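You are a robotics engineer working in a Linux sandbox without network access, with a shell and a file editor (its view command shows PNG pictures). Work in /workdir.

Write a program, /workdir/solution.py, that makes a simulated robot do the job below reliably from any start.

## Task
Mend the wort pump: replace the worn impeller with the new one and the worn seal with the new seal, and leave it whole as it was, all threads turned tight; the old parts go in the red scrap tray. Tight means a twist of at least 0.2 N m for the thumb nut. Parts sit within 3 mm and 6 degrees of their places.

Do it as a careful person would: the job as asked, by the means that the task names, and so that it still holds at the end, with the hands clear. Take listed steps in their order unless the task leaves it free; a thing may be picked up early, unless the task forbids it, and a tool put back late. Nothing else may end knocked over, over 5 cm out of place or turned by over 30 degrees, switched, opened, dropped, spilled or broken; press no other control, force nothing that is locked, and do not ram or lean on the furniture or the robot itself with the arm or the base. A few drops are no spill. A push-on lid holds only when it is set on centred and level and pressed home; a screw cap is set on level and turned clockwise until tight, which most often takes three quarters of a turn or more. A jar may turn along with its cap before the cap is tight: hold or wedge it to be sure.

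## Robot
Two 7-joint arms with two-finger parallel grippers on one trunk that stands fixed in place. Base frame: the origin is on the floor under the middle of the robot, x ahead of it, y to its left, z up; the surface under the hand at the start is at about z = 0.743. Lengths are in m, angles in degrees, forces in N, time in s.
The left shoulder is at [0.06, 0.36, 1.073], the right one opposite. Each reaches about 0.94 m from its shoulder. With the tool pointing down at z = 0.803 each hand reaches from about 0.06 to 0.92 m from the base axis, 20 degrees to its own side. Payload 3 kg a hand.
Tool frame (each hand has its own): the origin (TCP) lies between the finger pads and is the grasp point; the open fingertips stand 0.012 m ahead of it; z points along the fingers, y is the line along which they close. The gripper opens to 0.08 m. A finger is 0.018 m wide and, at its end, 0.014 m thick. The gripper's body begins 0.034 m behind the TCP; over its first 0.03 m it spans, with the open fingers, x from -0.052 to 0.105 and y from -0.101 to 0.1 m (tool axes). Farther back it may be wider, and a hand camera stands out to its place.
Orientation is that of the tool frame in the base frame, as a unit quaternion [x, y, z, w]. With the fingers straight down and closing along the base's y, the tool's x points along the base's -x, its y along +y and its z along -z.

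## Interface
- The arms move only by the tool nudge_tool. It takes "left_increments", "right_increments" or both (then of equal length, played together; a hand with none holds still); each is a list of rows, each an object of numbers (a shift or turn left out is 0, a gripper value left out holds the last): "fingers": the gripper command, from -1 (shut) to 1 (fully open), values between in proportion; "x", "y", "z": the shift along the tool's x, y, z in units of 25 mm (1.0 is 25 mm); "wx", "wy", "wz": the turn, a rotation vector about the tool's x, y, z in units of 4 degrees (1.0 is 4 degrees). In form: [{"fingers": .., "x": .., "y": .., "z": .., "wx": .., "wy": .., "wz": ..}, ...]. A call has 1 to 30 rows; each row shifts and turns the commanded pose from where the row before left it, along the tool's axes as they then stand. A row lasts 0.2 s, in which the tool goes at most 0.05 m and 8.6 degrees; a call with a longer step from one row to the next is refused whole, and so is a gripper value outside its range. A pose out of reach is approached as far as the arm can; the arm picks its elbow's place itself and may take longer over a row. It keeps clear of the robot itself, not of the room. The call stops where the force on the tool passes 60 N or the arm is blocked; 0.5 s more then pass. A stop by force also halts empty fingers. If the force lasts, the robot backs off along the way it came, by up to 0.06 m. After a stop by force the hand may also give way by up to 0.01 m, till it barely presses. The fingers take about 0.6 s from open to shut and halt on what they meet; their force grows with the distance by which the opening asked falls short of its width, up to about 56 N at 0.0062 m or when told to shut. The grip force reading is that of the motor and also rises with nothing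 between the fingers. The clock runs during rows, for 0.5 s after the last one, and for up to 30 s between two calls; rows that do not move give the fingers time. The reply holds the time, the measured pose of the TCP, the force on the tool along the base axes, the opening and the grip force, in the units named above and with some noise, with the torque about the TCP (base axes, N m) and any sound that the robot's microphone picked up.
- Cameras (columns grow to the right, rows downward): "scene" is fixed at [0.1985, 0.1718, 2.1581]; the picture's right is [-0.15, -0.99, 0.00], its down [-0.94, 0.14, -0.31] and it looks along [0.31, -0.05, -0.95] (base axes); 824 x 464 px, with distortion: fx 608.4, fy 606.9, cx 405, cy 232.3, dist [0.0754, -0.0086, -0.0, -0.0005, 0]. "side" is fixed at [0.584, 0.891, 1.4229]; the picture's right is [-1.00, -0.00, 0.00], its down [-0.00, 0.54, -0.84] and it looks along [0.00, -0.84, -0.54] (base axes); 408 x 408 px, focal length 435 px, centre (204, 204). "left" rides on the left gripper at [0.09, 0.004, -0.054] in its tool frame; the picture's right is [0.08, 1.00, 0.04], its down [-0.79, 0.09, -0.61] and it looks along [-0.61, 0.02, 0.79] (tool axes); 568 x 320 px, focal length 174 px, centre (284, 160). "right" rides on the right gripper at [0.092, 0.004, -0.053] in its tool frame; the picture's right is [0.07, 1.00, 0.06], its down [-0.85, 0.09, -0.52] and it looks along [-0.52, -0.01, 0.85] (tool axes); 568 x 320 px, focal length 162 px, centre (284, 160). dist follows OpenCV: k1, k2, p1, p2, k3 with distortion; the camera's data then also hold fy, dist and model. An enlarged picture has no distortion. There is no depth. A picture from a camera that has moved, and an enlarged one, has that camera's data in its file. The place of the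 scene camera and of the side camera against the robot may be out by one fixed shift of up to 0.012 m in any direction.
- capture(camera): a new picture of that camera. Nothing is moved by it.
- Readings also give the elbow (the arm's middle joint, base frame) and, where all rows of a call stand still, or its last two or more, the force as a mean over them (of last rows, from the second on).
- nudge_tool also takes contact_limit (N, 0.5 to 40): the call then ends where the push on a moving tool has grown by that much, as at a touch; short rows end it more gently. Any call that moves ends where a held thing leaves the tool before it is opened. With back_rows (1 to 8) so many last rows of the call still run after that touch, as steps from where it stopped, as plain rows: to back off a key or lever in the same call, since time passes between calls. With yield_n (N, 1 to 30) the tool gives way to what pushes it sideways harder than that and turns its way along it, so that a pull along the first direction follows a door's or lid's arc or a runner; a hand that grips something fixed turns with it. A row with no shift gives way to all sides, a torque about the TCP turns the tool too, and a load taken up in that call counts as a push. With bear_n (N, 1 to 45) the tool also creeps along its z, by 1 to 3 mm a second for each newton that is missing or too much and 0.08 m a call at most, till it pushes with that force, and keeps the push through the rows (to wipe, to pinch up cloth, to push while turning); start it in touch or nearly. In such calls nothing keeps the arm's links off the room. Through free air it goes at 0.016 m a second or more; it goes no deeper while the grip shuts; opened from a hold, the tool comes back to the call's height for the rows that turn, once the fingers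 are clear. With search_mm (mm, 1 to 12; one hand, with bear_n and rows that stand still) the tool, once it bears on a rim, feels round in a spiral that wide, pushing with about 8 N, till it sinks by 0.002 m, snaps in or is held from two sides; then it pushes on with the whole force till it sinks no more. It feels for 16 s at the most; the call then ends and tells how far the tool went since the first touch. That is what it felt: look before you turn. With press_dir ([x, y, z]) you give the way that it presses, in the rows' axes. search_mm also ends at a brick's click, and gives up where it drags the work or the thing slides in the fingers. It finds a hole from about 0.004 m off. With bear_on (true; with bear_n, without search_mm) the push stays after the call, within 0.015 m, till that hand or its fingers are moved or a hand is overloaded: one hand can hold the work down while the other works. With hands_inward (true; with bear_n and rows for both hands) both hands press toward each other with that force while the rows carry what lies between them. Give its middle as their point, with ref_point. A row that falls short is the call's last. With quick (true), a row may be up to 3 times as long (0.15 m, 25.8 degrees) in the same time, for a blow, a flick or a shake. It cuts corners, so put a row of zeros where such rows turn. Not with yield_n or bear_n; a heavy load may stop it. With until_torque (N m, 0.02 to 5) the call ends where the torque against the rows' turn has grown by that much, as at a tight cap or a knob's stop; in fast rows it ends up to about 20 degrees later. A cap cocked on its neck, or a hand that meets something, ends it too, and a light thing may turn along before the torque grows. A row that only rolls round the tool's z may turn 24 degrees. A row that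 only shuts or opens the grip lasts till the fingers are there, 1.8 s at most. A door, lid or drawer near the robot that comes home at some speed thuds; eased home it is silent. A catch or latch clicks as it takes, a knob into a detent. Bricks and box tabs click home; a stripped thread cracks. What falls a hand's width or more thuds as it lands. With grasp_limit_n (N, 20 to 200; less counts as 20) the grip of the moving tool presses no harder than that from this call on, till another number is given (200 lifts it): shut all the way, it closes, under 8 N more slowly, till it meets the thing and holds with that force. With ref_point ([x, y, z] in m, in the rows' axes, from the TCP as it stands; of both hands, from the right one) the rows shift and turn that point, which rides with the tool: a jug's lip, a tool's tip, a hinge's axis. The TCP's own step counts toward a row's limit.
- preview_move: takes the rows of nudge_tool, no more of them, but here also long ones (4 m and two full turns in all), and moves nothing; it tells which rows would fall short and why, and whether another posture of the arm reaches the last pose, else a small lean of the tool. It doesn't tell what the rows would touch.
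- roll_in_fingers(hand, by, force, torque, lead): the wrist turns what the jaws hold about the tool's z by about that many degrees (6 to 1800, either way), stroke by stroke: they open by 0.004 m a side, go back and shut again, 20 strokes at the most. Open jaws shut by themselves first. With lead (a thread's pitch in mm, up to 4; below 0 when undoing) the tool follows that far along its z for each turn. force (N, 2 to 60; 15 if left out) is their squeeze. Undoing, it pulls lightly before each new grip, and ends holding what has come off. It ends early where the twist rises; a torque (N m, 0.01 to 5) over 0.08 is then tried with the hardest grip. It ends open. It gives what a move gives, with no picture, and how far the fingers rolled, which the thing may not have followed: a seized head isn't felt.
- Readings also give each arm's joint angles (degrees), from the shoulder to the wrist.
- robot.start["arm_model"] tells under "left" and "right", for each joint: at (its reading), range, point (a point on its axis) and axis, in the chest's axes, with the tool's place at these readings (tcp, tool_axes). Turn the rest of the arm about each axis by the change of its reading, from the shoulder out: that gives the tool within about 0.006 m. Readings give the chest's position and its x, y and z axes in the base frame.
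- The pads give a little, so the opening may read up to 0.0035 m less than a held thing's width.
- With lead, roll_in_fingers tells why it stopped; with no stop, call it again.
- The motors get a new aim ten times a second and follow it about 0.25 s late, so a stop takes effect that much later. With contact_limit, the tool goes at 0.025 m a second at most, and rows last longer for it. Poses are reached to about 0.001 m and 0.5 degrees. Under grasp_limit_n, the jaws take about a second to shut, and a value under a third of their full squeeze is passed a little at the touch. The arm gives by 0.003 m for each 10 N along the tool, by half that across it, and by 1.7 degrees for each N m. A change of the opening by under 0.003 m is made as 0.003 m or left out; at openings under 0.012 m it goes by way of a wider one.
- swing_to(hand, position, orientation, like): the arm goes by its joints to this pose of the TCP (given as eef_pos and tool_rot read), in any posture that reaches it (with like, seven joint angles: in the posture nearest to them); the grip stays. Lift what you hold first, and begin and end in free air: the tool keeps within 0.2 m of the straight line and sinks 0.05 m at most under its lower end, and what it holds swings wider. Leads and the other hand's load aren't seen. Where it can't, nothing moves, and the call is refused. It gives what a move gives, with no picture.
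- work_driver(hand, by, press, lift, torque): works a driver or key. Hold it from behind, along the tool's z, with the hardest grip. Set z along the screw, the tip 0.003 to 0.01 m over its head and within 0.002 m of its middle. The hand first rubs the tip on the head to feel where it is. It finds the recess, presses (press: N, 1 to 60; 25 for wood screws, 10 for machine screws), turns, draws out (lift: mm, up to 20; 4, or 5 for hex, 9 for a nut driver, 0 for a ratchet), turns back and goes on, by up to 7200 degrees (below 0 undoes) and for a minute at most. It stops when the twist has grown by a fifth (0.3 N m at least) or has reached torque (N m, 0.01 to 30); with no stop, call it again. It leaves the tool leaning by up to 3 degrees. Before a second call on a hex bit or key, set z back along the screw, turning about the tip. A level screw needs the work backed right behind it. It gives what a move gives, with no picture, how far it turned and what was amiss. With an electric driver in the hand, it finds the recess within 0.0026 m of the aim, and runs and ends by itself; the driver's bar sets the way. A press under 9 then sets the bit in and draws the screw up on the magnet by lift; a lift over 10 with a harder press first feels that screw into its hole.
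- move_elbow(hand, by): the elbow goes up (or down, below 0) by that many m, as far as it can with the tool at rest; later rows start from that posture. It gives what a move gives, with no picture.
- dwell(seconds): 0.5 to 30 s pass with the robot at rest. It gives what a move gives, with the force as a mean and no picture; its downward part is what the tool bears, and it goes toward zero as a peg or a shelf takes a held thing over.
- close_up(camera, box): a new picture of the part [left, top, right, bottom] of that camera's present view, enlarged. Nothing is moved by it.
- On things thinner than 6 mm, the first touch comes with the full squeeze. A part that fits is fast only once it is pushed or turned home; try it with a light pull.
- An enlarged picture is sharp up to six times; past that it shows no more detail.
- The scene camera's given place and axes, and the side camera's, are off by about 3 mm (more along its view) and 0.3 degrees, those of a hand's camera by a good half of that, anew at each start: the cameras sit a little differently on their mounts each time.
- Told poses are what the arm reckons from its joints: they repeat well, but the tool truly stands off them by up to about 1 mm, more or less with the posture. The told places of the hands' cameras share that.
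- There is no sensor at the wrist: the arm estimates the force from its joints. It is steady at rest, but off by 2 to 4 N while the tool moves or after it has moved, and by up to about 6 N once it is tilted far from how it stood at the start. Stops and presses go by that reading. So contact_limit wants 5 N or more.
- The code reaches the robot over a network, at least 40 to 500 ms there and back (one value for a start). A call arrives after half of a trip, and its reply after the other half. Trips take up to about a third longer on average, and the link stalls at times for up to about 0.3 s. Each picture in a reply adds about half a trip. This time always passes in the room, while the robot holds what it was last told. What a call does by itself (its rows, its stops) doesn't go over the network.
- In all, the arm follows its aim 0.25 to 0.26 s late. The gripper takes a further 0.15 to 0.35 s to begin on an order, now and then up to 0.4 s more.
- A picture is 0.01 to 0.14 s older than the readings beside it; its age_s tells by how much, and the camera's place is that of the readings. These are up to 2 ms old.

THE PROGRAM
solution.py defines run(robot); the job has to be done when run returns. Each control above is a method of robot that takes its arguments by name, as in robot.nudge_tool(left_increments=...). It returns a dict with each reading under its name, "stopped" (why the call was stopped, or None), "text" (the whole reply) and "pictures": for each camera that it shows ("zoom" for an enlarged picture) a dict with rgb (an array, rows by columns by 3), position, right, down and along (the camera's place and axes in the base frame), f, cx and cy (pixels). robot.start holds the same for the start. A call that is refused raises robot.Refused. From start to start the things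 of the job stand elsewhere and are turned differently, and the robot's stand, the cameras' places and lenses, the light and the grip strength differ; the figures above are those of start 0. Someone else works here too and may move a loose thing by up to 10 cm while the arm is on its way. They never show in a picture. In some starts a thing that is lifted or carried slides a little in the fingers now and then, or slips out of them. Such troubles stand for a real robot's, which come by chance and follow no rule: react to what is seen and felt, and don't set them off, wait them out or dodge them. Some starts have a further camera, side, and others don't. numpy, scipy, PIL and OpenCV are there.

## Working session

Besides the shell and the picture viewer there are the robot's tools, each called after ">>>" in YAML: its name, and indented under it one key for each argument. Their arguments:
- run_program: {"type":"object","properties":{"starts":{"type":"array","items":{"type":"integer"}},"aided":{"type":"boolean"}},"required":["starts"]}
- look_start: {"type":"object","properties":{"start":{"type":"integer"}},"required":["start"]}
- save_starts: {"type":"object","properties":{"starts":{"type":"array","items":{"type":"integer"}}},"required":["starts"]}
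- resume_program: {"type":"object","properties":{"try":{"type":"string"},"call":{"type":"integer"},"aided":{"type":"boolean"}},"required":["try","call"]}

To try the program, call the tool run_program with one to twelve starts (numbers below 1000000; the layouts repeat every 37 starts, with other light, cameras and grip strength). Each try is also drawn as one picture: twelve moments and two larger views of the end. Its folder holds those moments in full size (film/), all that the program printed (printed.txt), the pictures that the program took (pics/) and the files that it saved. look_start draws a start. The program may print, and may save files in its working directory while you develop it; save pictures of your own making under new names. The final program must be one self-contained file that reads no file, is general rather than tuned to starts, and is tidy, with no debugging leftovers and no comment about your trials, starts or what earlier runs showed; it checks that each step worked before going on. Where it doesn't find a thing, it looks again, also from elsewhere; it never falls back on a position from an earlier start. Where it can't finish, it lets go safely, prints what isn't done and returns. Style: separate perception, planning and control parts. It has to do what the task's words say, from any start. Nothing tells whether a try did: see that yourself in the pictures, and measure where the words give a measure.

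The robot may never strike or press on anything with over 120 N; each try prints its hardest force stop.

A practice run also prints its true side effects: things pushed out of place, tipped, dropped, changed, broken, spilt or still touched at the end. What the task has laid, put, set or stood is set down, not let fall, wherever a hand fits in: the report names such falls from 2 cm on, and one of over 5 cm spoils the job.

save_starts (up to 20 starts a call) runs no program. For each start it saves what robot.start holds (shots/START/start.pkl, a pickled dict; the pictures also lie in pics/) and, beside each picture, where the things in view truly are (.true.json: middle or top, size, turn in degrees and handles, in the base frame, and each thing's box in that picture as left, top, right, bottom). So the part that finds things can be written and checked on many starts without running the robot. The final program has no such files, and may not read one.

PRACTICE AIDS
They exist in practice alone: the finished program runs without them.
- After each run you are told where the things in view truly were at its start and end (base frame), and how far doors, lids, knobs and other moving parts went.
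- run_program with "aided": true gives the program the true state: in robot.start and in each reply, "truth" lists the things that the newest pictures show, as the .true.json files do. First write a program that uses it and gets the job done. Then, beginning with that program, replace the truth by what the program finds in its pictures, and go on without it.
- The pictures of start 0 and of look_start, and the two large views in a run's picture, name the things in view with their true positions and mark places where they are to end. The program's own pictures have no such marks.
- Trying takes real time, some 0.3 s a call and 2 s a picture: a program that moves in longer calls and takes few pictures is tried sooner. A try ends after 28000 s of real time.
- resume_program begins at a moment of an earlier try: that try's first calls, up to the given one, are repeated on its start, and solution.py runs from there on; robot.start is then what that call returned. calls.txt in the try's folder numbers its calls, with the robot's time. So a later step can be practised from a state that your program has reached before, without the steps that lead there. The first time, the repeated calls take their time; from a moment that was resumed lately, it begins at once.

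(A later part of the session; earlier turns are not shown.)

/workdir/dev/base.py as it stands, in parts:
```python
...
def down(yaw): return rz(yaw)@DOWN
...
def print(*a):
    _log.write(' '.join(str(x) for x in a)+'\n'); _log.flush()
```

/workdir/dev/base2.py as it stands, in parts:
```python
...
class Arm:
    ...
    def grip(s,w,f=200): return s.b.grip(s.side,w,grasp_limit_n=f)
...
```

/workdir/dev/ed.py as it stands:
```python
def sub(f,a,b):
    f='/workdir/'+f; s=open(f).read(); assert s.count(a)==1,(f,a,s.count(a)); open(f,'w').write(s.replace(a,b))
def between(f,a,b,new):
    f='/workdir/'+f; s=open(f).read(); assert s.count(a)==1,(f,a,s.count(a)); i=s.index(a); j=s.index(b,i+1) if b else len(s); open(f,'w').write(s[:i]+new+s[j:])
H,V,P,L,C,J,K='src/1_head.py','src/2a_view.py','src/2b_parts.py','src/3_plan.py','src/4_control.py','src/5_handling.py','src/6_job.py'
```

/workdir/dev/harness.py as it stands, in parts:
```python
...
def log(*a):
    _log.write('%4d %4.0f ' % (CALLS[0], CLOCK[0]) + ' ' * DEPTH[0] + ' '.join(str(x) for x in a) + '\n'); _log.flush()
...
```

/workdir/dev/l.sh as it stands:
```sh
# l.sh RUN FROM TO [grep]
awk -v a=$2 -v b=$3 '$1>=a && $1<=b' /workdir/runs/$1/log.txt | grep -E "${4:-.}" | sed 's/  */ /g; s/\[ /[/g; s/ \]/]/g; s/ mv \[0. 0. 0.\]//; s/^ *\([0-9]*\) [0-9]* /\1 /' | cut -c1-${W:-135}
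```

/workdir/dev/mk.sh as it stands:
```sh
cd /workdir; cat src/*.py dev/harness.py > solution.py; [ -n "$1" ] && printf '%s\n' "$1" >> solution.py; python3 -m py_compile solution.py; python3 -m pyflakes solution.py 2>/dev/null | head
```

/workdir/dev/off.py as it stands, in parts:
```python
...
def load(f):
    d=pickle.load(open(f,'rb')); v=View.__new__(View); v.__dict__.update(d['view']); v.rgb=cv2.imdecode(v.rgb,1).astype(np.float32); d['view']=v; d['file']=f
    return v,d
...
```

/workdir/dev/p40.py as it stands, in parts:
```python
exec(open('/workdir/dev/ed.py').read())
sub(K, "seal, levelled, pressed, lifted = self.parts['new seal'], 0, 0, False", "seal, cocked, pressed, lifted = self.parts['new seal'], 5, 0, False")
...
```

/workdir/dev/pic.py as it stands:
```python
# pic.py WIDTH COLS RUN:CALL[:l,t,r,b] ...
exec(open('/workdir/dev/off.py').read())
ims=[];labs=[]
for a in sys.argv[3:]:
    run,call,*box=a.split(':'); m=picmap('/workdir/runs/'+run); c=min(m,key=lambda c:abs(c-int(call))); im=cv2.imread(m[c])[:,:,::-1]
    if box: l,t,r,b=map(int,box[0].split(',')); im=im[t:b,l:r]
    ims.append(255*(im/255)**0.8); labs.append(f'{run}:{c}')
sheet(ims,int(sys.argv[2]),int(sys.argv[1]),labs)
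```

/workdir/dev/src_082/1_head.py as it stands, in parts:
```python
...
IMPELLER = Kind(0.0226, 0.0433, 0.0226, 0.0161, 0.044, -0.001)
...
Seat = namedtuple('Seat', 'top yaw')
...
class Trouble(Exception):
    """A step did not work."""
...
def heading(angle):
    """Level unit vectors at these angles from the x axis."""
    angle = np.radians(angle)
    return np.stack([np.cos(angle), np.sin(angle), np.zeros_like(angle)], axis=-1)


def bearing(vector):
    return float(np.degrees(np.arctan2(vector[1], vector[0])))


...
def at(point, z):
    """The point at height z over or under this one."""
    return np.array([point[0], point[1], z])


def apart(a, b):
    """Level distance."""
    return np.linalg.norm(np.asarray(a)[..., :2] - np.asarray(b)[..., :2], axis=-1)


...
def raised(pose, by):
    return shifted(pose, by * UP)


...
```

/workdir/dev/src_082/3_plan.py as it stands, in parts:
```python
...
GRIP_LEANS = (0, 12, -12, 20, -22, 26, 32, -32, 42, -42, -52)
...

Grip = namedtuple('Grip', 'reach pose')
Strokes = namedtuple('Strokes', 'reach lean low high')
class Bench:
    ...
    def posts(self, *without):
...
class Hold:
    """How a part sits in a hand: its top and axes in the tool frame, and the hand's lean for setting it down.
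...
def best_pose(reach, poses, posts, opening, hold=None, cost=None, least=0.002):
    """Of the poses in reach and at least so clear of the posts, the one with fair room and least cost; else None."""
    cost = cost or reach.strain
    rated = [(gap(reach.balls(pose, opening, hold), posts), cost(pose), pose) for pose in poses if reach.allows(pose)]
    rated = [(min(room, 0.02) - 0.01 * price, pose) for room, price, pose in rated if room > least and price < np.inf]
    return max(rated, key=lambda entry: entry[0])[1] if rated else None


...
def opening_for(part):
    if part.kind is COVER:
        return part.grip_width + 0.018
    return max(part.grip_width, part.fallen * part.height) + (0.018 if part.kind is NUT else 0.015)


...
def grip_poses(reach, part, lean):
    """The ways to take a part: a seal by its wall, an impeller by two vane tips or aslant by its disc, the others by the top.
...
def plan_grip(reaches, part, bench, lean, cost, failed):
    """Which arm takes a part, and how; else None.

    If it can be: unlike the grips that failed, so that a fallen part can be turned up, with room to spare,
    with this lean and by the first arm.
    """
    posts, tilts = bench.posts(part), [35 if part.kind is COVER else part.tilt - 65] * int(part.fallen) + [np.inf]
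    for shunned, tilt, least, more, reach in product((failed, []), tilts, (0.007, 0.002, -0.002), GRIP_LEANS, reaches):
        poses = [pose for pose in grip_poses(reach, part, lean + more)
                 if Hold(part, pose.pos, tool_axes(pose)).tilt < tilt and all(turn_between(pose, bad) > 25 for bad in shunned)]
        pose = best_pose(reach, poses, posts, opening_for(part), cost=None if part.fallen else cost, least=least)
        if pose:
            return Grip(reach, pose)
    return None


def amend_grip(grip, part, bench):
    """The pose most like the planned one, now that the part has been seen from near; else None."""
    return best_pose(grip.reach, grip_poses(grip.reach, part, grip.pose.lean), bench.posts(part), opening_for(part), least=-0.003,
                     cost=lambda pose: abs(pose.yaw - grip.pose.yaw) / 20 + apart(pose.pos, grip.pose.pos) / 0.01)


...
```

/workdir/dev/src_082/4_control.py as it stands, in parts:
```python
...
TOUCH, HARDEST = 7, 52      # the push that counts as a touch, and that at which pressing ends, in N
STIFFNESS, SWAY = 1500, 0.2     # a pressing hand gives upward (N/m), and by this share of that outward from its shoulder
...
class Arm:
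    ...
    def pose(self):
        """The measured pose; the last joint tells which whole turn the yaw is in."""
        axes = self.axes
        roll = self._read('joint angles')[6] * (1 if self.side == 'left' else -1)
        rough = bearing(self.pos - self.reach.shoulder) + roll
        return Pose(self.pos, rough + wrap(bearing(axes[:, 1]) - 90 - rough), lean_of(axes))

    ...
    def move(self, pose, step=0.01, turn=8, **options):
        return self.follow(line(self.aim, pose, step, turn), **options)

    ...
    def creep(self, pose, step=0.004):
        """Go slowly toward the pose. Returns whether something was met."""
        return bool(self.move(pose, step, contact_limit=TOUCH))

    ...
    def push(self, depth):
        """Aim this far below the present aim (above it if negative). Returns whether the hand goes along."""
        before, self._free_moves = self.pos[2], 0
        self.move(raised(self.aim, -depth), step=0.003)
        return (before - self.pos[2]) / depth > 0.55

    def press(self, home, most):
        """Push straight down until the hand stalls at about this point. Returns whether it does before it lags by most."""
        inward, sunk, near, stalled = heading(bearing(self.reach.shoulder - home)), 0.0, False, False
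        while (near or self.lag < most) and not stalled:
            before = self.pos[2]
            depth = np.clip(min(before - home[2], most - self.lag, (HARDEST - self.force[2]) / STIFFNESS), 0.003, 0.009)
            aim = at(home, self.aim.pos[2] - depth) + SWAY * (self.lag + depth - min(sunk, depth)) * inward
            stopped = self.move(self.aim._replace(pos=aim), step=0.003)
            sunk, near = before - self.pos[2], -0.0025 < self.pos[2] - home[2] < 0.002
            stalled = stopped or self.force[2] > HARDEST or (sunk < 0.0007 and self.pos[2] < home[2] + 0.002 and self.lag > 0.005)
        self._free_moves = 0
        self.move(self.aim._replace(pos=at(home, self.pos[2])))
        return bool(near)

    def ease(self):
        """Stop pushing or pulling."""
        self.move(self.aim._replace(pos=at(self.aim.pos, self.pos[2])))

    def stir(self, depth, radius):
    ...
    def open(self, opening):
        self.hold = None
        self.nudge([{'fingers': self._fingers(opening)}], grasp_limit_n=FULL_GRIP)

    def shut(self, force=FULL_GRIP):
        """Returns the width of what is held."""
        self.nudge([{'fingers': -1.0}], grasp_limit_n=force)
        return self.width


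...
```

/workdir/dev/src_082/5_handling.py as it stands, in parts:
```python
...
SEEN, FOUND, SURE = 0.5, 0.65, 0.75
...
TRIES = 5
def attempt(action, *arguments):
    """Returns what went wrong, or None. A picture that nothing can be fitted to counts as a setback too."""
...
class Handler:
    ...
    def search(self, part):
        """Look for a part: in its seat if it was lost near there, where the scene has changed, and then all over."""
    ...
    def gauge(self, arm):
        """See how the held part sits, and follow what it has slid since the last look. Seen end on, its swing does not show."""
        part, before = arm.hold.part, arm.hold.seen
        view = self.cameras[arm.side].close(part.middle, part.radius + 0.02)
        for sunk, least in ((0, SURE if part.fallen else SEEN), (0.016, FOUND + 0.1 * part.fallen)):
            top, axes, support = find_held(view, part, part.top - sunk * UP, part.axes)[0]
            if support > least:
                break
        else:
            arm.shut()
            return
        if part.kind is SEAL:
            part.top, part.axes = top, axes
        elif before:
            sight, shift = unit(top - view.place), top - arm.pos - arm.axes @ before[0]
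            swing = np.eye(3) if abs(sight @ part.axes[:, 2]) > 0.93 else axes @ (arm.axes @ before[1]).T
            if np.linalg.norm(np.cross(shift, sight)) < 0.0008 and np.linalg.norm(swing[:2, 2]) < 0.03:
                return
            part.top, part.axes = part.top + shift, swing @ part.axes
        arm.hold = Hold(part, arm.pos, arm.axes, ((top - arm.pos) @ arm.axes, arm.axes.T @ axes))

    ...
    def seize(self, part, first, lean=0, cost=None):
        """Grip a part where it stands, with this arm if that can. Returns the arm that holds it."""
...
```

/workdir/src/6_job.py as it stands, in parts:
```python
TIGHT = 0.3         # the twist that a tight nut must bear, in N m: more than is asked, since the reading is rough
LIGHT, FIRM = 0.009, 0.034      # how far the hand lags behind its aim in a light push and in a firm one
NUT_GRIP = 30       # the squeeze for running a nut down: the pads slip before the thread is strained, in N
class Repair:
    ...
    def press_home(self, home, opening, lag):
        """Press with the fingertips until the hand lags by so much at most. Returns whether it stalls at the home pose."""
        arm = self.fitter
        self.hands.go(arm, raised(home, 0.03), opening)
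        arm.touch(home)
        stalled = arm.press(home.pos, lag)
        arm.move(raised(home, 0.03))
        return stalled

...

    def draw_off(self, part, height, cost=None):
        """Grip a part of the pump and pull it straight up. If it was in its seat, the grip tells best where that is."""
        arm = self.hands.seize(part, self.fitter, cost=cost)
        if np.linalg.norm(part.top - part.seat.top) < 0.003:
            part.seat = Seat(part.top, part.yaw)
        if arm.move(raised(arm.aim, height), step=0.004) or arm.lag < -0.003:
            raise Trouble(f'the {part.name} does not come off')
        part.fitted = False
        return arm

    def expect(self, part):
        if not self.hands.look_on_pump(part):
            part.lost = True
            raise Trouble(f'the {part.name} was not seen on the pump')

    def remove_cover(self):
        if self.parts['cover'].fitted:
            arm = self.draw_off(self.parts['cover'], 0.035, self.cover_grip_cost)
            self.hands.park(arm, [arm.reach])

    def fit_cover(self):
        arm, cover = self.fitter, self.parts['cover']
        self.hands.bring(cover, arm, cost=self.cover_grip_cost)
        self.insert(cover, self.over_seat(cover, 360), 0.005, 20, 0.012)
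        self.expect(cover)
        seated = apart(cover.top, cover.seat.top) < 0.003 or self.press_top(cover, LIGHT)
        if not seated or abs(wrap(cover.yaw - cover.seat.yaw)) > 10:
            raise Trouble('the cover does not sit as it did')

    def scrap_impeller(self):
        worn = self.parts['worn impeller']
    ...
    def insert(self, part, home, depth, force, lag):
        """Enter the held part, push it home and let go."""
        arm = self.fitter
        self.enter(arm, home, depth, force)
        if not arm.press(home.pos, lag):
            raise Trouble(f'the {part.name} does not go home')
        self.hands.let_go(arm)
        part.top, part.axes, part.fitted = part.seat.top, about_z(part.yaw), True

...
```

```bash
cd /workdir && cat > dev/p41.py <<'EOF'
exec(open('/workdir/dev/ed.py').read())
between(C, "    def press(self, home, most):", "    def ease(self):", '''    def press(self, home, most):
        """Push down along the line through this pose until the hand stalls, or lags by most. Returns whether it got there."""
        inward, trim = heading(bearing(self.reach.shoulder - home.pos)), np.zeros(3)
        sunk, near, stalled = 0.0, False, False
        while (near or self.lag < most) and not stalled:
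            left = self.pos[2] - home.pos[2]
            depth = np.clip(min(left, most - self.lag, (HARDEST - self.force[2]) / STIFFNESS), 0.003, 0.009)
            aim = home.pos + trim + SWAY * (self.lag + depth - min(sunk, depth)) * inward
            stopped = self.move(home._replace(pos=at(aim, self.aim.pos[2] - depth)), step=0.003)
            miss = self.pos - home.pos
            trim += 0.7 * (self.force / (4 * STIFFNESS) - miss)
            sunk, near = left - miss[2], -0.0025 < miss[2] < 0.002
            stalled = stopped or self.force[2] > HARDEST or (sunk < 0.0007 and miss[2] < 0.002 and self.lag > 0.005)
        self.move(home._replace(pos=at(home.pos + trim, self.pos[2])))
        self._free_moves = 0
        return bool(near)

''')
sub(K, "stalled = arm.press(home.pos, lag)", "stalled = arm.press(home, lag)")
sub(K, "if not arm.press(home.pos, lag):", "if not arm.press(home, lag):")
sub(K, "LIGHT, FIRM = 0.009, 0.034 ", "LIGHT, FIRM = 0.009, 0.042 ")
sub(L, "Grip = namedtuple('Grip', 'reach pose')", "Grip = namedtuple('Grip', 'reach pose room')")
sub(L, """    for shunned, tilt, least, more, reach in product((failed, []), tilts, (0.007, 0.002, -0.002), GRIP_LEANS, reaches):
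""", """    wishes = [*product((failed, []), tilts, (0.007, 0.002, -0.002)), *product((failed, []), tilts, [-0.01])]
    for (shunned, tilt, least), more, reach in product(wishes, GRIP_LEANS, reaches):
""")
sub(L, "return Grip(reach, pose)", "return Grip(reach, pose, least)")
sub(L, """    return best_pose(grip.reach, grip_poses(grip.reach, part, grip.pose.lean), bench.posts(part), opening_for(part), least=-0.003,
                     cost=lambda pose: abs(pose.yaw - grip.pose.yaw) / 20 + apart(pose.pos, grip.pose.pos) / 0.01)
""", """    reach, planned, room = grip
    return best_pose(reach, grip_poses(reach, part, planned.lean), bench.posts(part), opening_for(part), least=min(room - 0.001, -0.003),
                     cost=lambda pose: abs(pose.yaw - planned.yaw) / 20 + apart(pose.pos, planned.pos) / 0.01)
""")
EOF
python3 dev/p41.py && grep -n "=====" runs/082_start78/log.txt | sed -n 8,12p;  cat > dev/x22.py <<'EOF'
CAP[:]=[1500,25]; UNTIL='fit the new seal'
def again(self):
    del HOOK['fit the new seal']
    for i in range(5):
        log('-- again', i)
        if attempt(self.fit_impeller): attempt(self.hands.recover)
HOOK['fit the new seal']=again
EOF
sh dev/l.sh 082_start76 200 330 | head -20
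```

```text
55: 378  768 ===== fit the new impeller
63: 396  798 ===== fit the new impeller
81: 444  908 ===== fit the new impeller
92: 475  975 ===== fit the new impeller
101: 508 1041 ===== fit the new seal
246 gauge l y85 l0 w23.5 nut 3 [0.631 0.222 0.938] tilt 0/0 ERR [-0.8 -0.1 0.9] sup 0.94
249 gauge l y70 l0 w23.5 nut 3 [0.53 0.109 0.818] tilt 0/0 ERR [-0.1 0.9 1.1] sup 0.96
256 accept True nut 3 [0.53 0.109 0.758] tilt 0/0 ERR [-0.6 1. -0.2] mv [-0.3 0.1 0.] confirm 1.00
256 ===== take the cover off
260 accept True cover [0.672 0.247 0.899] tilt 0/0 ERR [-0.1 -0.6 -0.2] dy -0.3 mv [-0.2 0.5 0.] confirm 0.75
264 gauge l y-84 l0 w21.4 cover [0.673 0.246 0.899] tilt 0/0 ERR [-0.5 -1.1 -0.2] dy -0.2 sup 0.80
264 grasp True l y-84 l0 w21.4 cover [0.673 0.246 0.899] tilt 0/0 ERR [-0.5 -1.1 -0.2] dy -0.2 
268 gauge l y-84 l0 w21.6 cover [0.379 0.17 0.83] tilt 0/0 ERR [0. -1. 0.3] dy -0.2 sup 0.94
275 accept True cover [0.38 0.171 0.77] tilt 0/0 ERR [-0.6 -0.2 -0.4] dy -0.0 mv [0.3 0.3 0.] confirm 0.98
275 ===== scrap the worn impeller
279 accept True worn impeller [0.672 0.246 0.864] tilt 0/0 ERR [-1.4 0.5 -0.7] dy -6.0 mv [-0.8 0.3 0.] confirm 0.77
284 gauge l y-37 l0 w40.3 worn impeller [0.672 0.246 0.864] tilt 0/0 ERR [-0.7 0. -0.7] dy -6.0 sup 0.47
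284 grasp True l y-37 l0 w40.3 worn impeller [0.672 0.246 0.864] tilt 0/0 ERR [-0.7 0. -0.7] dy -6.0 
287 gauge l y-37 l0 w40.3 worn impeller [0.559 0.005 0.818] tilt 0/0 ERR [-0.5 0.4 -0.2] dy -6.2 sup 0.57
294 accept True worn impeller [0.56 0.005 0.759] tilt 0/0 ERR [-0.9 0.3 -0.2] dy -4.9 mv [0.1 0.4 0.] confirm 0.84
300 accept True worn impeller [0.56 0.005 0.759] tilt 0/0 ERR [-1.2 0.1 -0.2] dy -3.0 mv [-0.3 0.1 0.] confirm 0.76
304 gauge r y86 l8 w40.7 worn impeller [0.56 0.005 0.759] tilt 0/0 ERR [0.4 -0.1 -0.2] dy -3.0 sup 0.58
304 grasp True r y86 l8 w40.7 worn impeller [0.56 0.005 0.759] tilt 0/0 ERR [0.4 -0.1 -0.2] dy -3.0 
307 check_tray True r y56 l8 w40.7 worn impeller [0.823 -0.155 0.822] tilt 0/0 ERR [-0.5 -0.7 -0.7] dy -3.4 
308 gauge r y56 l8 w40.7 worn impeller [0.821 -0.158 0.827] tilt 17/0 ERR [-2.6 -4.3 4.] dy -5.5 mv [-5.3 -8.6 3.9] sup 0.72
```

```bash
cd /workdir && python3 - <<'EOF'
import re,glob,collections
n=collections.Counter()
for f in sorted(glob.glob('runs/07[3-9]*/log.txt')+glob.glob('runs/08*/log.txt')):
    for l in open(f):
        m=re.search(r'gauge .* w[\d.]+ (.*?) \[.*tilt (\d+)/(\d+) ERR \[(.*?)\]',l)
        if m and 'stale' not in l:
            k=m[1].rstrip(' 123'); n[k]+=1
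            e=max(abs(float(x)) for x in m[4].split())
            if abs(int(m[2])-int(m[3]))>3 and 'seal' not in k: print(f[5:-8],re.sub(' +',' ',l.strip())[:150])
print(n)
EOF
grep -n "def find_held" -A28 src/2b_parts.py
```

```text
073_start54 340 725 gauge l y-54 l0 w45.1 worn impeller [0.559 0.051 0.812] tilt 10/3 ERR [-1.8 2.3 -1.9] dy 0.4 mv [ 1.1 -1.2 -6.5] sup 0.72
073_start61 321 636 gauge l y-84 l0 w41.4 worn impeller [ 0.546 -0.105 0.824] tilt 6/0 ERR [ 1.3 -5.1 -4.9] dy 4.0 mv [ 1.2 -7.4 -5.3] sup 0.61
074_start41 340 671 gauge r y25 l0 w42.8 worn impeller [ 0.686 -0.249 0.812] tilt 6/0 ERR [ 6.4 3.1 -5.1] dy -8.3 mv [ 8.2 3.2 -5.4] sup 0.55
074_start43 294 512 gauge l y-60 l0 w44.1 worn impeller [ 0.674 -0.118 0.828] tilt 19/1 ERR [-2.5 4.7 -2. ] dy -1.8 mv [ 1.6 -1.7 -5.1] sup 0.63
074_start45 251 472 gauge l y-30 l0 w40.7 worn impeller [0.476 0.15 0.823] tilt 13/0 ERR [ 6.8 -3.5 5.9] dy -5.5 mv [ 2.6 -1.5 5.3] sup 0.64
075_start45 251 467 gauge l y-35 l0 w40.7 worn impeller [0.481 0.132 0.819] tilt 10/0 ERR [11. -8.1 2.9] dy -12.4 mv [ 8.6 -5.9 2.4] sup 0.66
075_start56 240 457 gauge l y-75 l0 w40.6 worn impeller [ 0.455 -0.003 0.824] tilt 5/0 ERR [ 1. -8. -6.8] dy -7.7 mv [ 2. -10.1 -7.1] sup 0.67
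075_start56 261 494 gauge r y29 l0 w40.6 worn impeller [ 0.622 -0.221 0.839] tilt 15/0 ERR [-5.6 -3.4 6.2] dy -8.4 mv [-10.1 -5.2 6. ] sup 0.61
075_start62 350 655 gauge l y-66 l26 w49.8 new impeller [0.878 0.387 0.772] tilt 78/0 ERR [ 8.3 5.4 -1.4] dy -22.1 mv [0. 0. 0.] sup 0.88
075_start62 355 667 gauge l y24 l26 w49.8 new impeller [0.554 0.134 0.833] tilt 79/0 ERR [-316.3 -247.7 60.3] dy 13.4 mv [ 0.9 0.4 -0.9] sup 0.80
075_start62 369 688 gauge l y-68 l12 w46.5 new impeller [0.555 0.137 0.772] tilt 78/0 ERR [-314.6 -244.8 -1.4] dy 23.0 mv [0.1 0. 0. ] sup 0.65
075_start67 320 607 gauge r y50 l12 w40.8 worn impeller [ 0.81 -0.037 0.826] tilt 17/0 ERR [ 3.7 3.6 -3. ] dy -7.0 mv [ 8.4 8.5 -4.8] sup 0.56
078_start58 377 737 gauge l y-28 l26 w41.4 new impeller [0.916 0.32 0.754] tilt 78/82 ERR [-2.1 0.3 -0.5] dy -13.9 mv [0. 0. 0.] sup 0.41
078_start58 382 750 gauge l y-73 l26 w41.4 new impeller [0.437 0.028 0.815] tilt 78/83 ERR [-1.1 1.6 -0.4] dy -14.0 mv [0. 0. 0.] sup 0.87
079_start45 251 469 gauge l y-30 l0 w40.7 worn impeller [0.477 0.15 0.822] tilt 12/0 ERR [ 6.8 -4.2 4.7] dy -6.8 mv [ 3.3 -1.4 4.7] sup 0.67
079_start45 272 505 gauge r y40 l20 w41.8 worn impeller [ 0.838 -0.057 0.812] tilt 21/0 ERR [-4.9 -4. -8.4] dy -19.1 mv [ 3. -0.1 -9.5] sup 0.53
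079_start55 277 557 gauge l y-23 l0 w39.5 worn impeller [ 0.571 -0.082 0.821] tilt 11/0 ERR [ 2.6 -0.4 -3.9] dy -12.1 mv [ 5.9 -1.6 -4.6] sup 0.69
079_start63 260 521 gauge l y-98 l0 w43.7 worn impeller [0.394 0.12 0.81 ] tilt 5/0 ERR [-0.3 -5.1 -5.3] dy 2.9 mv [-0.5 -6.4 -5. ] sup 0.54
079_start68 264 493 gauge l y-42 l0 w43.7 worn impeller [ 0.612 -0.152 0.811] tilt 8/0 ERR [ 5.2 -4.9 -6.3] dy 3.6 mv [ 7. -6.7 -6.6] sup 0.58
079_start71 285 477 gauge r y114 l0 w43.5 worn impeller [ 0.57 -0.072 0.766] tilt 77/82 ERR [ 1.2 -0.1 -0.2] dy 26.6 mv [0.1 0. 0. ] sup 0.61
079_start71 290 483 gauge r y114 l0 w43.5 worn impeller [ 0.73 -0.161 0.83 ] tilt 78/83 ERR [ 1.1 -0.6 -0.5] dy 27.9 mv [-0.1 0. 0.1] sup 0.66
079_start73 282 567 gauge l y-65 l0 w42.6 worn impeller [ 0.519 -0.235 0.819] tilt 9/1 ERR [ 3. -5. -5.5] dy -1.4 mv [ 4.4 -8.1 -6.6] sup 0.63
079_start74 279 474 gauge l y-42 l0 w45.6 worn impeller [ 0.653 -0.094 0.825] tilt 5/1 ERR [ 3.4 -2.3 -5.5] dy -8.0 mv [ 5.3 -4.4 -5.1] sup 0.70
082_start70 257 437 gauge l y-86 l0 w44.4 worn impeller [ 0.486 -0.151 0.807] tilt 7/2 ERR [ 1.4 -6.1 -5.8] dy 18.4 mv [ 0.8 -9.6 -10.2] sup 0.65
082_start76 308 586 gauge r y56 l8 w40.7 worn impeller [ 0.821 -0.158 0.827] tilt 17/0 ERR [-2.6 -4.3 4. ] dy -5.5 mv [-5.3 -8.6 3.9] sup 0.72
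082_start76 313 598 gauge r y56 l-9 w40.7 worn impeller [0.559 0.005 0.819] tilt 0/17 ERR [-1.7 -2.1 5.7] dy -4.4 mv [0. 0. 0.] sup 0.61
Counter({'nut': 651, 'worn seal': 289, 'cover': 262, 'new impeller': 235, 'worn impeller': 184, 'new seal': 131})
171:def find_held(view, part, top, axes):
172-    """Sightings of a part between the fingers, where it may have slid or swung a little from this place."""
173-    pos, tool, _ = view.hand
174-    swings = [about(tool[:, 1], angle) for angle in range(-30, 31, 6)]
175-    spread = (0.003, 0.003, 0.003, 8, 8, 0) if part.kind is SEAL else (0.003, 0.0003, 0.003, 0, 5 * (part.kind is not COVER), 2)
176-    return find_part(view, part, [(pos + swing @ (top - pos), swing @ axes) for swing in swings],
177-                     box_of_shifts((0.009, 0, 0.009), 0.001) @ tool.T, spread, tool, any_yaw=False)
178-
179-
180-def camera_error(view):
181-    """How far a hand's camera truly sits from its told place, in tool axes, judged by the open fingers; or None."""
182-    pos, axes, opening = view.hand
183-    view.hand = None
184-    shifts = box_of_shifts((0.007,) * 3, 0.001)
185-    shift = shifts[contrast(view, lambda eye: finger_edges(opening), GREY, pos, axes, shifts).argmax()]
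186-    seen, _, support = fit_frame([view], lambda eye: finger_edges(opening), GREY, pos + shift, axes,
187-                                 (0.005, 0.005, 0.005, 0, 0, 0), 0.0015)
188-    return (pos - seen) @ axes if support > 0.75 else None
189-
190-
191-# ---- The pump, the tray and the table.
192-
193-def pump_from(knobs):
194-    """The pump whose studs lie nearest to these three knobs, the knobs in the studs' order, and the misfit."""
195-    studs = (STUD_CIRCLE * heading(STUD_ANGLES)) @ [1, 1j, 0]
196-    fits = []
197-    for order in permutations(knobs):
198-        places = np.array(order) @ [1, 1j, 0]
199-        turn, middle = np.polyfit(studs, places, 1)
```

```bash
cd /workdir && python3 dev/pic.py 300 4 082_start76:304 082_start76:308 082_start70:257 082_start78:424
```

```text
(no output)
```

View /workdir/view/a.png

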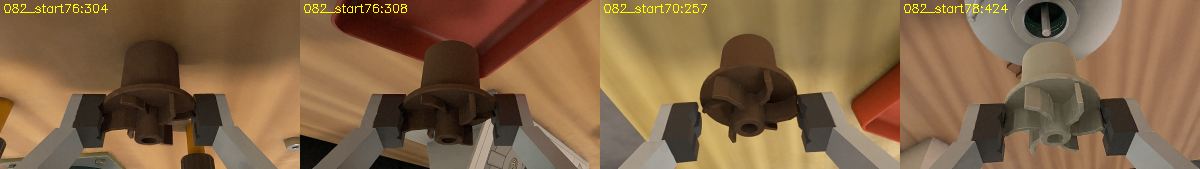

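```bash
cd /workdir && cat > dev/t_d.py <<'EOF'
import re,glob,collections,pickle,numpy as np
def wrap(a,p=360): return (a+p/2)%p-p/2
rows=[]
for d in sorted(glob.glob('runs/0[5-8]*')):
    try: L=open(d+'/log.txt').read()
    except: continue
    m=re.search(r'pump \[.*?\] ([\d.]+) (-?[\d.]+)',L)
    if not m or '===== scrap the worn impeller' not in L: continue
    k,out=float(m[1]),float(m[2]); S=L.split('===== scrap the worn impeller')[1].split('=====')[0]
    g=re.search(r'(\d+) +\d+ +grasp True . y(-?\d+) l(-?\d+) w([\d.]+) worn imp',S)
    if not g: continue
    S=S[g.end():]; n=re.search(r'(\d+) +\d+ +(?:gauge|check_tray) .*?. y(-?\d+) l(-?\d+) w([\d.]+)|slipped',S)
    if not n: continue
    rel=wrap(int(g[2])-out-113,180); roll=None
    if n[1]:
        with open(d+'/rec.pkl','rb') as h:
            while True:
                r=pickle.load(h)
                if r['call']>=int(n[1]): break
        t=r['truth']['worn impeller'][0]; roll=wrap(t['yaw']-out-(int(n[2])-int(g[2])))
    rows.append((round(rel),'SLIP' if roll is None else '%.0f/%.1f'%(roll,float(n[4])-float(g[4])),round(float(g[4])/k,1)))
by=collections.defaultdict(list)
for r in rows: by[r[0]].append(r)
for k in sorted(by): print(k,'w',round(np.mean([r[2] for r in by[k]]),1),' '.join(r[1] for r in by[k]))
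EOF
python3 dev/t_d.py; grep -n "def impeller_edges" -A22 src/2b_parts.py
```

```text
38:def impeller_edges(eye):
39-    """From above it shows its hub and vanes, from the side its disc and shank, and from below its foot."""
40-    toward, disc = bearing(eye), cylinder(0.0226, -0.01, -0.0115, eye)
41-    shank = unhidden(cylinder(0.0155, -0.0116, -0.0412, eye), eye, 0.0226, (-0.01, -0.0115))
42-    if unit(eye)[2] < -0.4:
43-        disc = unhidden(disc, eye, 0.0155, np.linspace(-0.012, -0.0412, 8))
44-        return [arc(0.0036, -0.0412, 1), arc(0.0155, -0.0412, 0, toward - 80, 160)[::2], disc[::2], shank[::2]], []
45-    if side_on(eye):
46-        return [arc(0.0226, z, 0, toward - 80, 160)[::3] for z in (-0.009, -0.0115)] + [shank[shank[:, 0, 2] < -0.012]], []
47-    spine = np.array([(0.0065, 0, 0), (0.0115, 0.0006, 0), (0.0165, 0.0036, 0), (0.0202, 0.0092, 0)]) @ about_z(23)
48-    vane = np.vstack([straight(a + 0.0011 * out, b + 0.0011 * out, -out) for a, b in zip(spine, spine[1:])
49-                      for out in heading(bearing(b - a) + np.array([-90, 90]))])
50-    return ([arc(0.0032, 0.003, 1), arc(0.0065, 0.003, -1), disc[::2], shank[::2]],
51-            [carried(vane, np.zeros(3), about_z(angle)) for angle in range(0, 360, 60)])
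52-
53-
54-def seal_edges(eye):
55-    return [cylinder(0.030, -0.0007, -0.0043, eye, 1), arc(0.0252, -0.0007, -1, bearing(eye) - 85, 170),
56-            arc(0.0252, -0.0043, -1, bearing(eye) + 95, 170)], []
57-
58-
59-def finger_edges(opening):
60-    """Where the black pads meet the light fingers, in the tool frame."""Traceback (most recent call last):
  File "/workdir/dev/t_d.py", line 20, in <module>
    t=r['truth']['worn impeller'][0]; roll=wrap(t['yaw']-out-(int(n[2])-int(g[2])))
      ~~~~~~~~~~^^^^^^^^^^^^^^^^^
KeyError: 'worn impeller'
```

```bash
cd /workdir && sh dev/l.sh 082_start70 246 266; python3 dev/pic.py 400 3 082_start70:250 082_start70:254 082_start76:279
```

```text
246 accept True cover [0.425 0.201 0.771] tilt 0/0 ERR [-0.4 -0.6 0.6] dy -0.4 mv [-0.2 0.5 0.] confirm 0.97
246 ===== scrap the worn impeller
250 accept True worn impeller [0.69 0.081 0.875] tilt 0/0 ERR [0.5 0.2 -0.3] dy -1.0 mv [-0.1 -0.2 0.] confirm 0.81
254 gauge l y-86 l0 w45.2 worn impeller [0.69 0.081 0.875] tilt 0/0 ERR [0.3 0.3 -0.3] dy -1.0 sup 0.54
254 grasp True l y-86 l0 w45.2 worn impeller [0.69 0.081 0.875] tilt 0/0 ERR [0.3 0.3 -0.3] dy -1.0 
255 !SLID worn impeller [-0.4 -0.4 22.8] [-1. 1.2 27.3] tilt 0 2
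257 gauge l y-86 l0 w44.4 worn impeller [0.486 -0.151 0.807] tilt 7/2 ERR [1.4 -6.1 -5.8] dy 18.4 mv [0.8 -9.6 -10.2] sup 0.65
258 !SLID worn impeller [-1. 1.2 27.3] [-1.1 0.7 27.2] tilt 2 6
264 accept True worn impeller [0.485 -0.139 0.759] tilt 0/0 ERR [0.1 0.3 0.8] dy -5.4 mv [-3.8 5.9 0.] confirm 0.78
```

View /workdir/view/a.png

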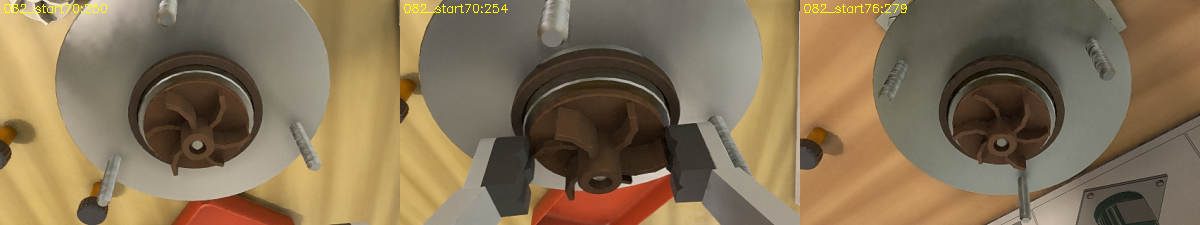

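```bash
cd /workdir && cat > dev/p42.py <<'EOF'
exec(open('/workdir/dev/ed.py').read())
between(K, "    def draw_off(self, part, height, cost=None):", "    def expect(self, part):", '''    def draw_off(self, part, height, cost=None):
        """Grip a part of the pump and pull it to this height over its seat. If it was there, the grip tells best where that is."""
        arm = self.hands.seize(part, self.fitter, cost=cost)
        if np.linalg.norm(part.top - part.seat.top) < 0.003:
            part.seat = Seat(part.top, part.yaw)
        if part.kind is IMPELLER:
            self.deepen_grip(arm, part)
        rise = max(part.seat.top[2] + height - part.top[2], 0.01)
        if arm.move(raised(arm.aim, arm.lag + rise), step=0.004) or arm.lag < -0.003:
            raise Trouble(f'the {part.name} does not come off')
        part.fitted = False
        return arm

    @staticmethod
    def deepen_grip(arm, impeller):
        """The fingers reach only the top of a seated impeller: one that sits tight is drawn a little and taken lower down."""
        start = arm.pos[2]
        if arm.push(-0.02):
            return
        for _ in range(TRIES):
            if arm.pos[2] < start + 0.01:
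                arm.push(-0.006)
        arm.ease()
        if impeller.top[2] < impeller.seat.top[2] + 0.03:
            arm.open(impeller.grip_width + 0.008)
            arm.creep(raised(arm.aim, -0.009))
            arm.hold = Hold(impeller, arm.pos, arm.axes)
            arm.shut()

''')
sub(J, """        for sunk, least in ((0, SURE if part.fallen else SEEN), (0.016, FOUND + 0.1 * part.fallen)):
""", """        vague = part.fallen or (part.worn and part.kind is IMPELLER)
        for sunk, least in ((0, SURE if vague else SEEN), (0.016, SURE if vague else FOUND)):
""")
EOF
python3 dev/p42.py && sh dev/mk.sh "$(cat dev/x22.py)" && echo ok
```

```text
ok
```

>>> run_program:
  starts: [70,74,78,73]
  aided: true

```text
start 70: the program ran to its end; ended at 1688 s after 976 calls; force stops 1, the hardest at 71 N; side effects: none; picture: runs/083_start70/film.png
truly, at the start (base frame, m): new impeller middle [0.589, 0.115, 0.758], turned -103.0 degrees; new seal middle [0.617, 0.283, 0.754], turned -157.0 degrees; pump cover middle [0.692, 0.076, 0.912], turned -78.0 degrees; thumb nut middle [0.742, 0.069, 0.908], turned -78.0 degrees; thumb nut middle [0.68, 0.133, 0.909], turned -166.0 degrees; thumb nut middle [0.648, 0.05, 0.909], turned -74.0 degrees; worn seal middle [0.69, 0.081, 0.876], turned -78.0 degrees; scrap tray top [0.712, -0.213, 0.741], turned -29.0 degrees; seal rest middle [0.619, 0.285, 0.744], turned -60.0 degrees
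truly, at the end (base frame, m): new impeller middle [0.642, 0.163, 0.762], turned -96.0 degrees; new seal middle [0.724, 0.41, 0.739], turned -155.0 degrees; pump cover middle [0.414, 0.275, 0.77], turned -92.0 degrees; thumb nut middle [0.59, -0.1, 0.757], turned 13.0 degrees; thumb nut middle [0.515, -0.025, 0.757], turned 74.0 degrees; thumb nut middle [0.425, 0.035, 0.757], turned 105.0 degrees; worn impeller middle [0.732, -0.173, 0.763], turned -85.0 degrees; worn seal middle [0.697, -0.257, 0.743], turned -131.0 degrees; scrap tray top [0.712, -0.213, 0.741], turned -29.0 degrees
Setback: the cover slipped out of the fingers.
Setback: the new impeller slipped out of the fingers.
Setback: the left hand was stopped on its way: stopped in row 4 (left hand): the force on the tool passed its limit at 71 N (the readings are from after the stop); the commanded pose is now the measured one.
Setback: the new impeller could not be gripped.
Setback: the new impeller was not found.
Setback: the new impeller was not found.
Setback: the new impeller was not found.
Setback: the new seal sits badly in the hand.
Setback: the new impeller was not found.
Not done: fit the new seal.

start 74: the program ran to its end; ended at 1236 s after 788 calls; force stops 0; side effects: none; picture: runs/083_start74/film.png
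truly, at the start (base frame, m): new impeller middle [0.571, 0.304, 0.766], turned 157.0 degrees; new seal middle [0.792, 0.355, 0.761], turned -165.0 degrees; pump cover middle [0.68, 0.163, 0.924], turned -89.0 degrees; thumb nut middle [0.729, 0.147, 0.92], turned 138.0 degrees; thumb nut middle [0.679, 0.223, 0.92], turned -109.0 degrees; thumb nut middle [0.632, 0.145, 0.92], turned 109.0 degrees; worn impeller middle [0.68, 0.169, 0.885], turned -89.0 degrees; scrap tray top [0.69, -0.105, 0.748], turned -105.0 degrees
truly, at the end (base frame, m): new impeller middle [0.517, 0.275, 0.766], turned 144.0 degrees; new seal middle [0.518, 0.275, 0.746], turned -173.0 degrees; pump cover middle [0.44, 0.418, 0.778], turned -89.0 degrees; thumb nut middle [0.471, 0.168, 0.765], turned -117.0 degrees; thumb nut middle [0.501, 0.064, 0.765], turned -19.0 degrees; thumb nut middle [0.651, 0.394, 0.765], turned -131.0 degrees; worn impeller middle [0.651, -0.094, 0.77], turned -91.0 degrees; worn seal middle [0.729, -0.114, 0.75], turned -32.0 degrees; scrap tray top [0.69, -0.105, 0.748], turned -105.0 degrees
Setback: the new impeller does not go home.
Setback: the new impeller does not go home.
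Setback: the new impeller does not go home.
Setback: the new impeller does not go home.
Setback: the new impeller does not go home.
Setback: the new seal was not seen on the pump.
Setback: the new seal was not found.
Not done: fit the new seal.

start 78: the program ran to its end; ended at 1635 s after 804 calls; force stops 0; side effects: none; picture: runs/083_start78/film.png
truly, at the start (base frame, m): new impeller middle [0.696, 0.104, 0.753], turned -17.0 degrees; new seal middle [0.833, 0.164, 0.749], turned 18.0 degrees; pump cover middle [0.767, -0.008, 0.9], turned -100.0 degrees; thumb nut middle [0.809, -0.031, 0.896], turned -100.0 degrees; thumb nut middle [0.777, 0.047, 0.895], turned -100.0 degrees; thumb nut middle [0.72, -0.016, 0.896], turned -100.0 degrees; scrap tray top [0.638, -0.239, 0.736], turned -108.0 degrees; red scrap tray middle [0.638, -0.239, 0.747], turned -108.0 degrees
truly, at the end (base frame, m): new impeller middle [0.768, -0.003, 0.864], turned -147.0 degrees; new seal middle [0.768, -0.003, 0.865], turned 3.0 degrees; pump cover middle [0.605, -0.452, 0.764], turned -100.0 degrees; thumb nut middle [0.576, 0.05, 0.752], turned -3.0 degrees; thumb nut middle [0.576, -0.056, 0.752], turned 80.0 degrees; thumb nut middle [0.53, 0.141, 0.752], turned 95.0 degrees; worn impeller middle [0.597, -0.225, 0.757], turned -42.0 degrees; worn seal middle [0.684, -0.252, 0.738], turned -121.0 degrees; scrap tray top [0.638, -0.238, 0.736], turned -108.0 degrees; seal rest middle [0.833, 0.162, 0.74], turned -65.0 degrees; red scrap tray middle [0.638, -0.238, 0.747], turned -108.0 degrees; leaflet middle [1.096, -0.168, 0.866], turned -104.0 degrees
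Setback: the cover slipped out of the fingers.
Setback: the new impeller does not go home.
The pump is mended.

start 73: the program ran to its end; ended at 1366 s after 690 calls; force stops 0; side effects: none; picture: runs/083_start73/film.png
truly, at the start (base frame, m): new impeller middle [0.577, 0.106, 0.761], turned -85.0 degrees; new seal middle [0.832, 0.177, 0.759], turned -22.0 degrees; pump cover middle [0.691, 0.013, 0.908], turned -100.0 degrees; thumb nut middle [0.733, -0.01, 0.904], turned -100.0 degrees; thumb nut middle [0.7, 0.068, 0.905], turned 25.0 degrees; thumb nut middle [0.643, 0.006, 0.904], turned -100.0 degrees; scrap tray top [0.559, -0.249, 0.744], turned -114.0 degrees
truly, at the end (base frame, m): new impeller middle [0.692, 0.019, 0.873], turned -109.0 degrees; new seal middle [0.691, 0.019, 0.873], turned 8.0 degrees; pump cover middle [0.468, 0.239, 0.772], turned -100.0 degrees; thumb nut middle [0.5, -0.04, 0.76], turned -70.0 degrees; thumb nut middle [0.651, 0.215, 0.76], turned -139.0 degrees; thumb nut middle [0.471, 0.065, 0.76], turned -70.0 degrees; worn impeller middle [0.516, -0.231, 0.765], turned -116.0 degrees; worn seal middle [0.604, -0.259, 0.746], turned -132.0 degrees; scrap tray top [0.559, -0.249, 0.744], turned -114.0 degrees; seal rest middle [0.831, 0.174, 0.748], turned -113.0 degrees; red scrap tray middle [0.559, -0.249, 0.754], turned -114.0 degrees; leaflet middle [1.011, -0.108, 0.865], turned -113.0 degrees
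Setback: the new impeller slipped out of the fingers.
The pump is mended.
```

```bash
cd /workdir; sh dev/l.sh 083_start74 267 800 "enter|SLID|TROUBLE|again|press_home|=====" | cut -c1-100 | head -60
```

```text
267 ===== scrap the worn impeller
296 ===== scrap the worn seal
318 !SLID worn seal [0.6 -28.2 10.1] [1.6 -28.8 10.6] tilt 19 2
347 ===== fit the new impeller
364 enter l y-46 l0 w46.4 new impeller [0.68 0.169 0.925] tilt 2/1 ERR [-0.1 1.5 -0.5] dy -0.8 
383 press_home True z 1.1 
383 ===== fit the new seal
383 -- again 0
398 !SLID new impeller [0.2 -0.4 15.3] [-0.4 -0.1 16.1] tilt 0 3
421 enter l y-45 l0 w46.4 new impeller [0.678 0.172 0.926] tilt 1/1 ERR [-3. 3.2 -0.3] dy -0.5 
423 !SLID new impeller [-4.3 0.2 23.7] [-2.6 -0.9 23.1] tilt 0 4
426 TROUBLE the new impeller does not go home
427 !SLID new impeller [-2.6 -0.9 23.1] [-3.7 0.1 23.4] tilt 4 1
436 -- again 1
449 enter l y-46 l0 w46.4 new impeller [0.678 0.172 0.926] tilt 2/2 ERR [-1.8 3.1 -0.4] dy -1.7 
451 !SLID new impeller [-3. 0.8 23.9] [-2.2 -0.9 23.1] tilt 0 3
457 TROUBLE the new impeller does not go home
463 !SLID new impeller [-2.2 -0.9 23.1] [-2.4 0.7 23.8] tilt 3 0
467 -- again 2
480 enter l y-45 l0 w46.4 new impeller [0.678 0.172 0.926] tilt 1/1 ERR [-2.1 3.1 -0.1] dy -1.4 
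482 !SLID new impeller [-3.9 0.7 23.9] [-2.5 -0.8 23.1] tilt 0 4
486 TROUBLE the new impeller does not go home
490 !SLID new impeller [-2.5 -0.8 23.1] [-2.5 -0.1 23.2] tilt 4 0
496 -- again 3
509 !SLID new impeller [-2.6 -0.2 23.3] [0.5 -1.2 22.1] tilt 0 11
509 enter l y-47 l0 w46.0 new impeller [0.684 0.166 0.927] tilt 1/11 ERR [1.2 0.4 -1.1] dy -3.5 
510 !SLID new impeller [0.5 -1.2 22.1] [-0.9 -0.8 23.2] tilt 11 7
514 TROUBLE the new impeller does not go home
515 !SLID new impeller [-0.9 -0.8 23.2] [-3.8 -0.7 23.5] tilt 7 2
524 -- again 4
537 !SLID new impeller [-1.8 0.1 23.9] [1.1 -0.7 23.1] tilt 0 8
537 enter l y-47 l0 w46.4 new impeller [0.683 0.167 0.927] tilt 0/8 ERR [0.8 0.1 -0.7] dy -1.2 
542 !SLID new impeller [1.1 -0.7 23.1] [0.4 -0.6 23.3] tilt 8 5
542 TROUBLE the new impeller does not go home
543 !SLID new impeller [0.4 -0.6 23.3] [-3. -0.2 23.7] tilt 5 5
546 !SLID new impeller [-3. -0.2 23.7] [-4.2 0.5 23.9] tilt 5 1
576 TROUBLE the new seal was not seen on the pump
616 ===== fit the new seal
782 TROUBLE the new seal was not found
```

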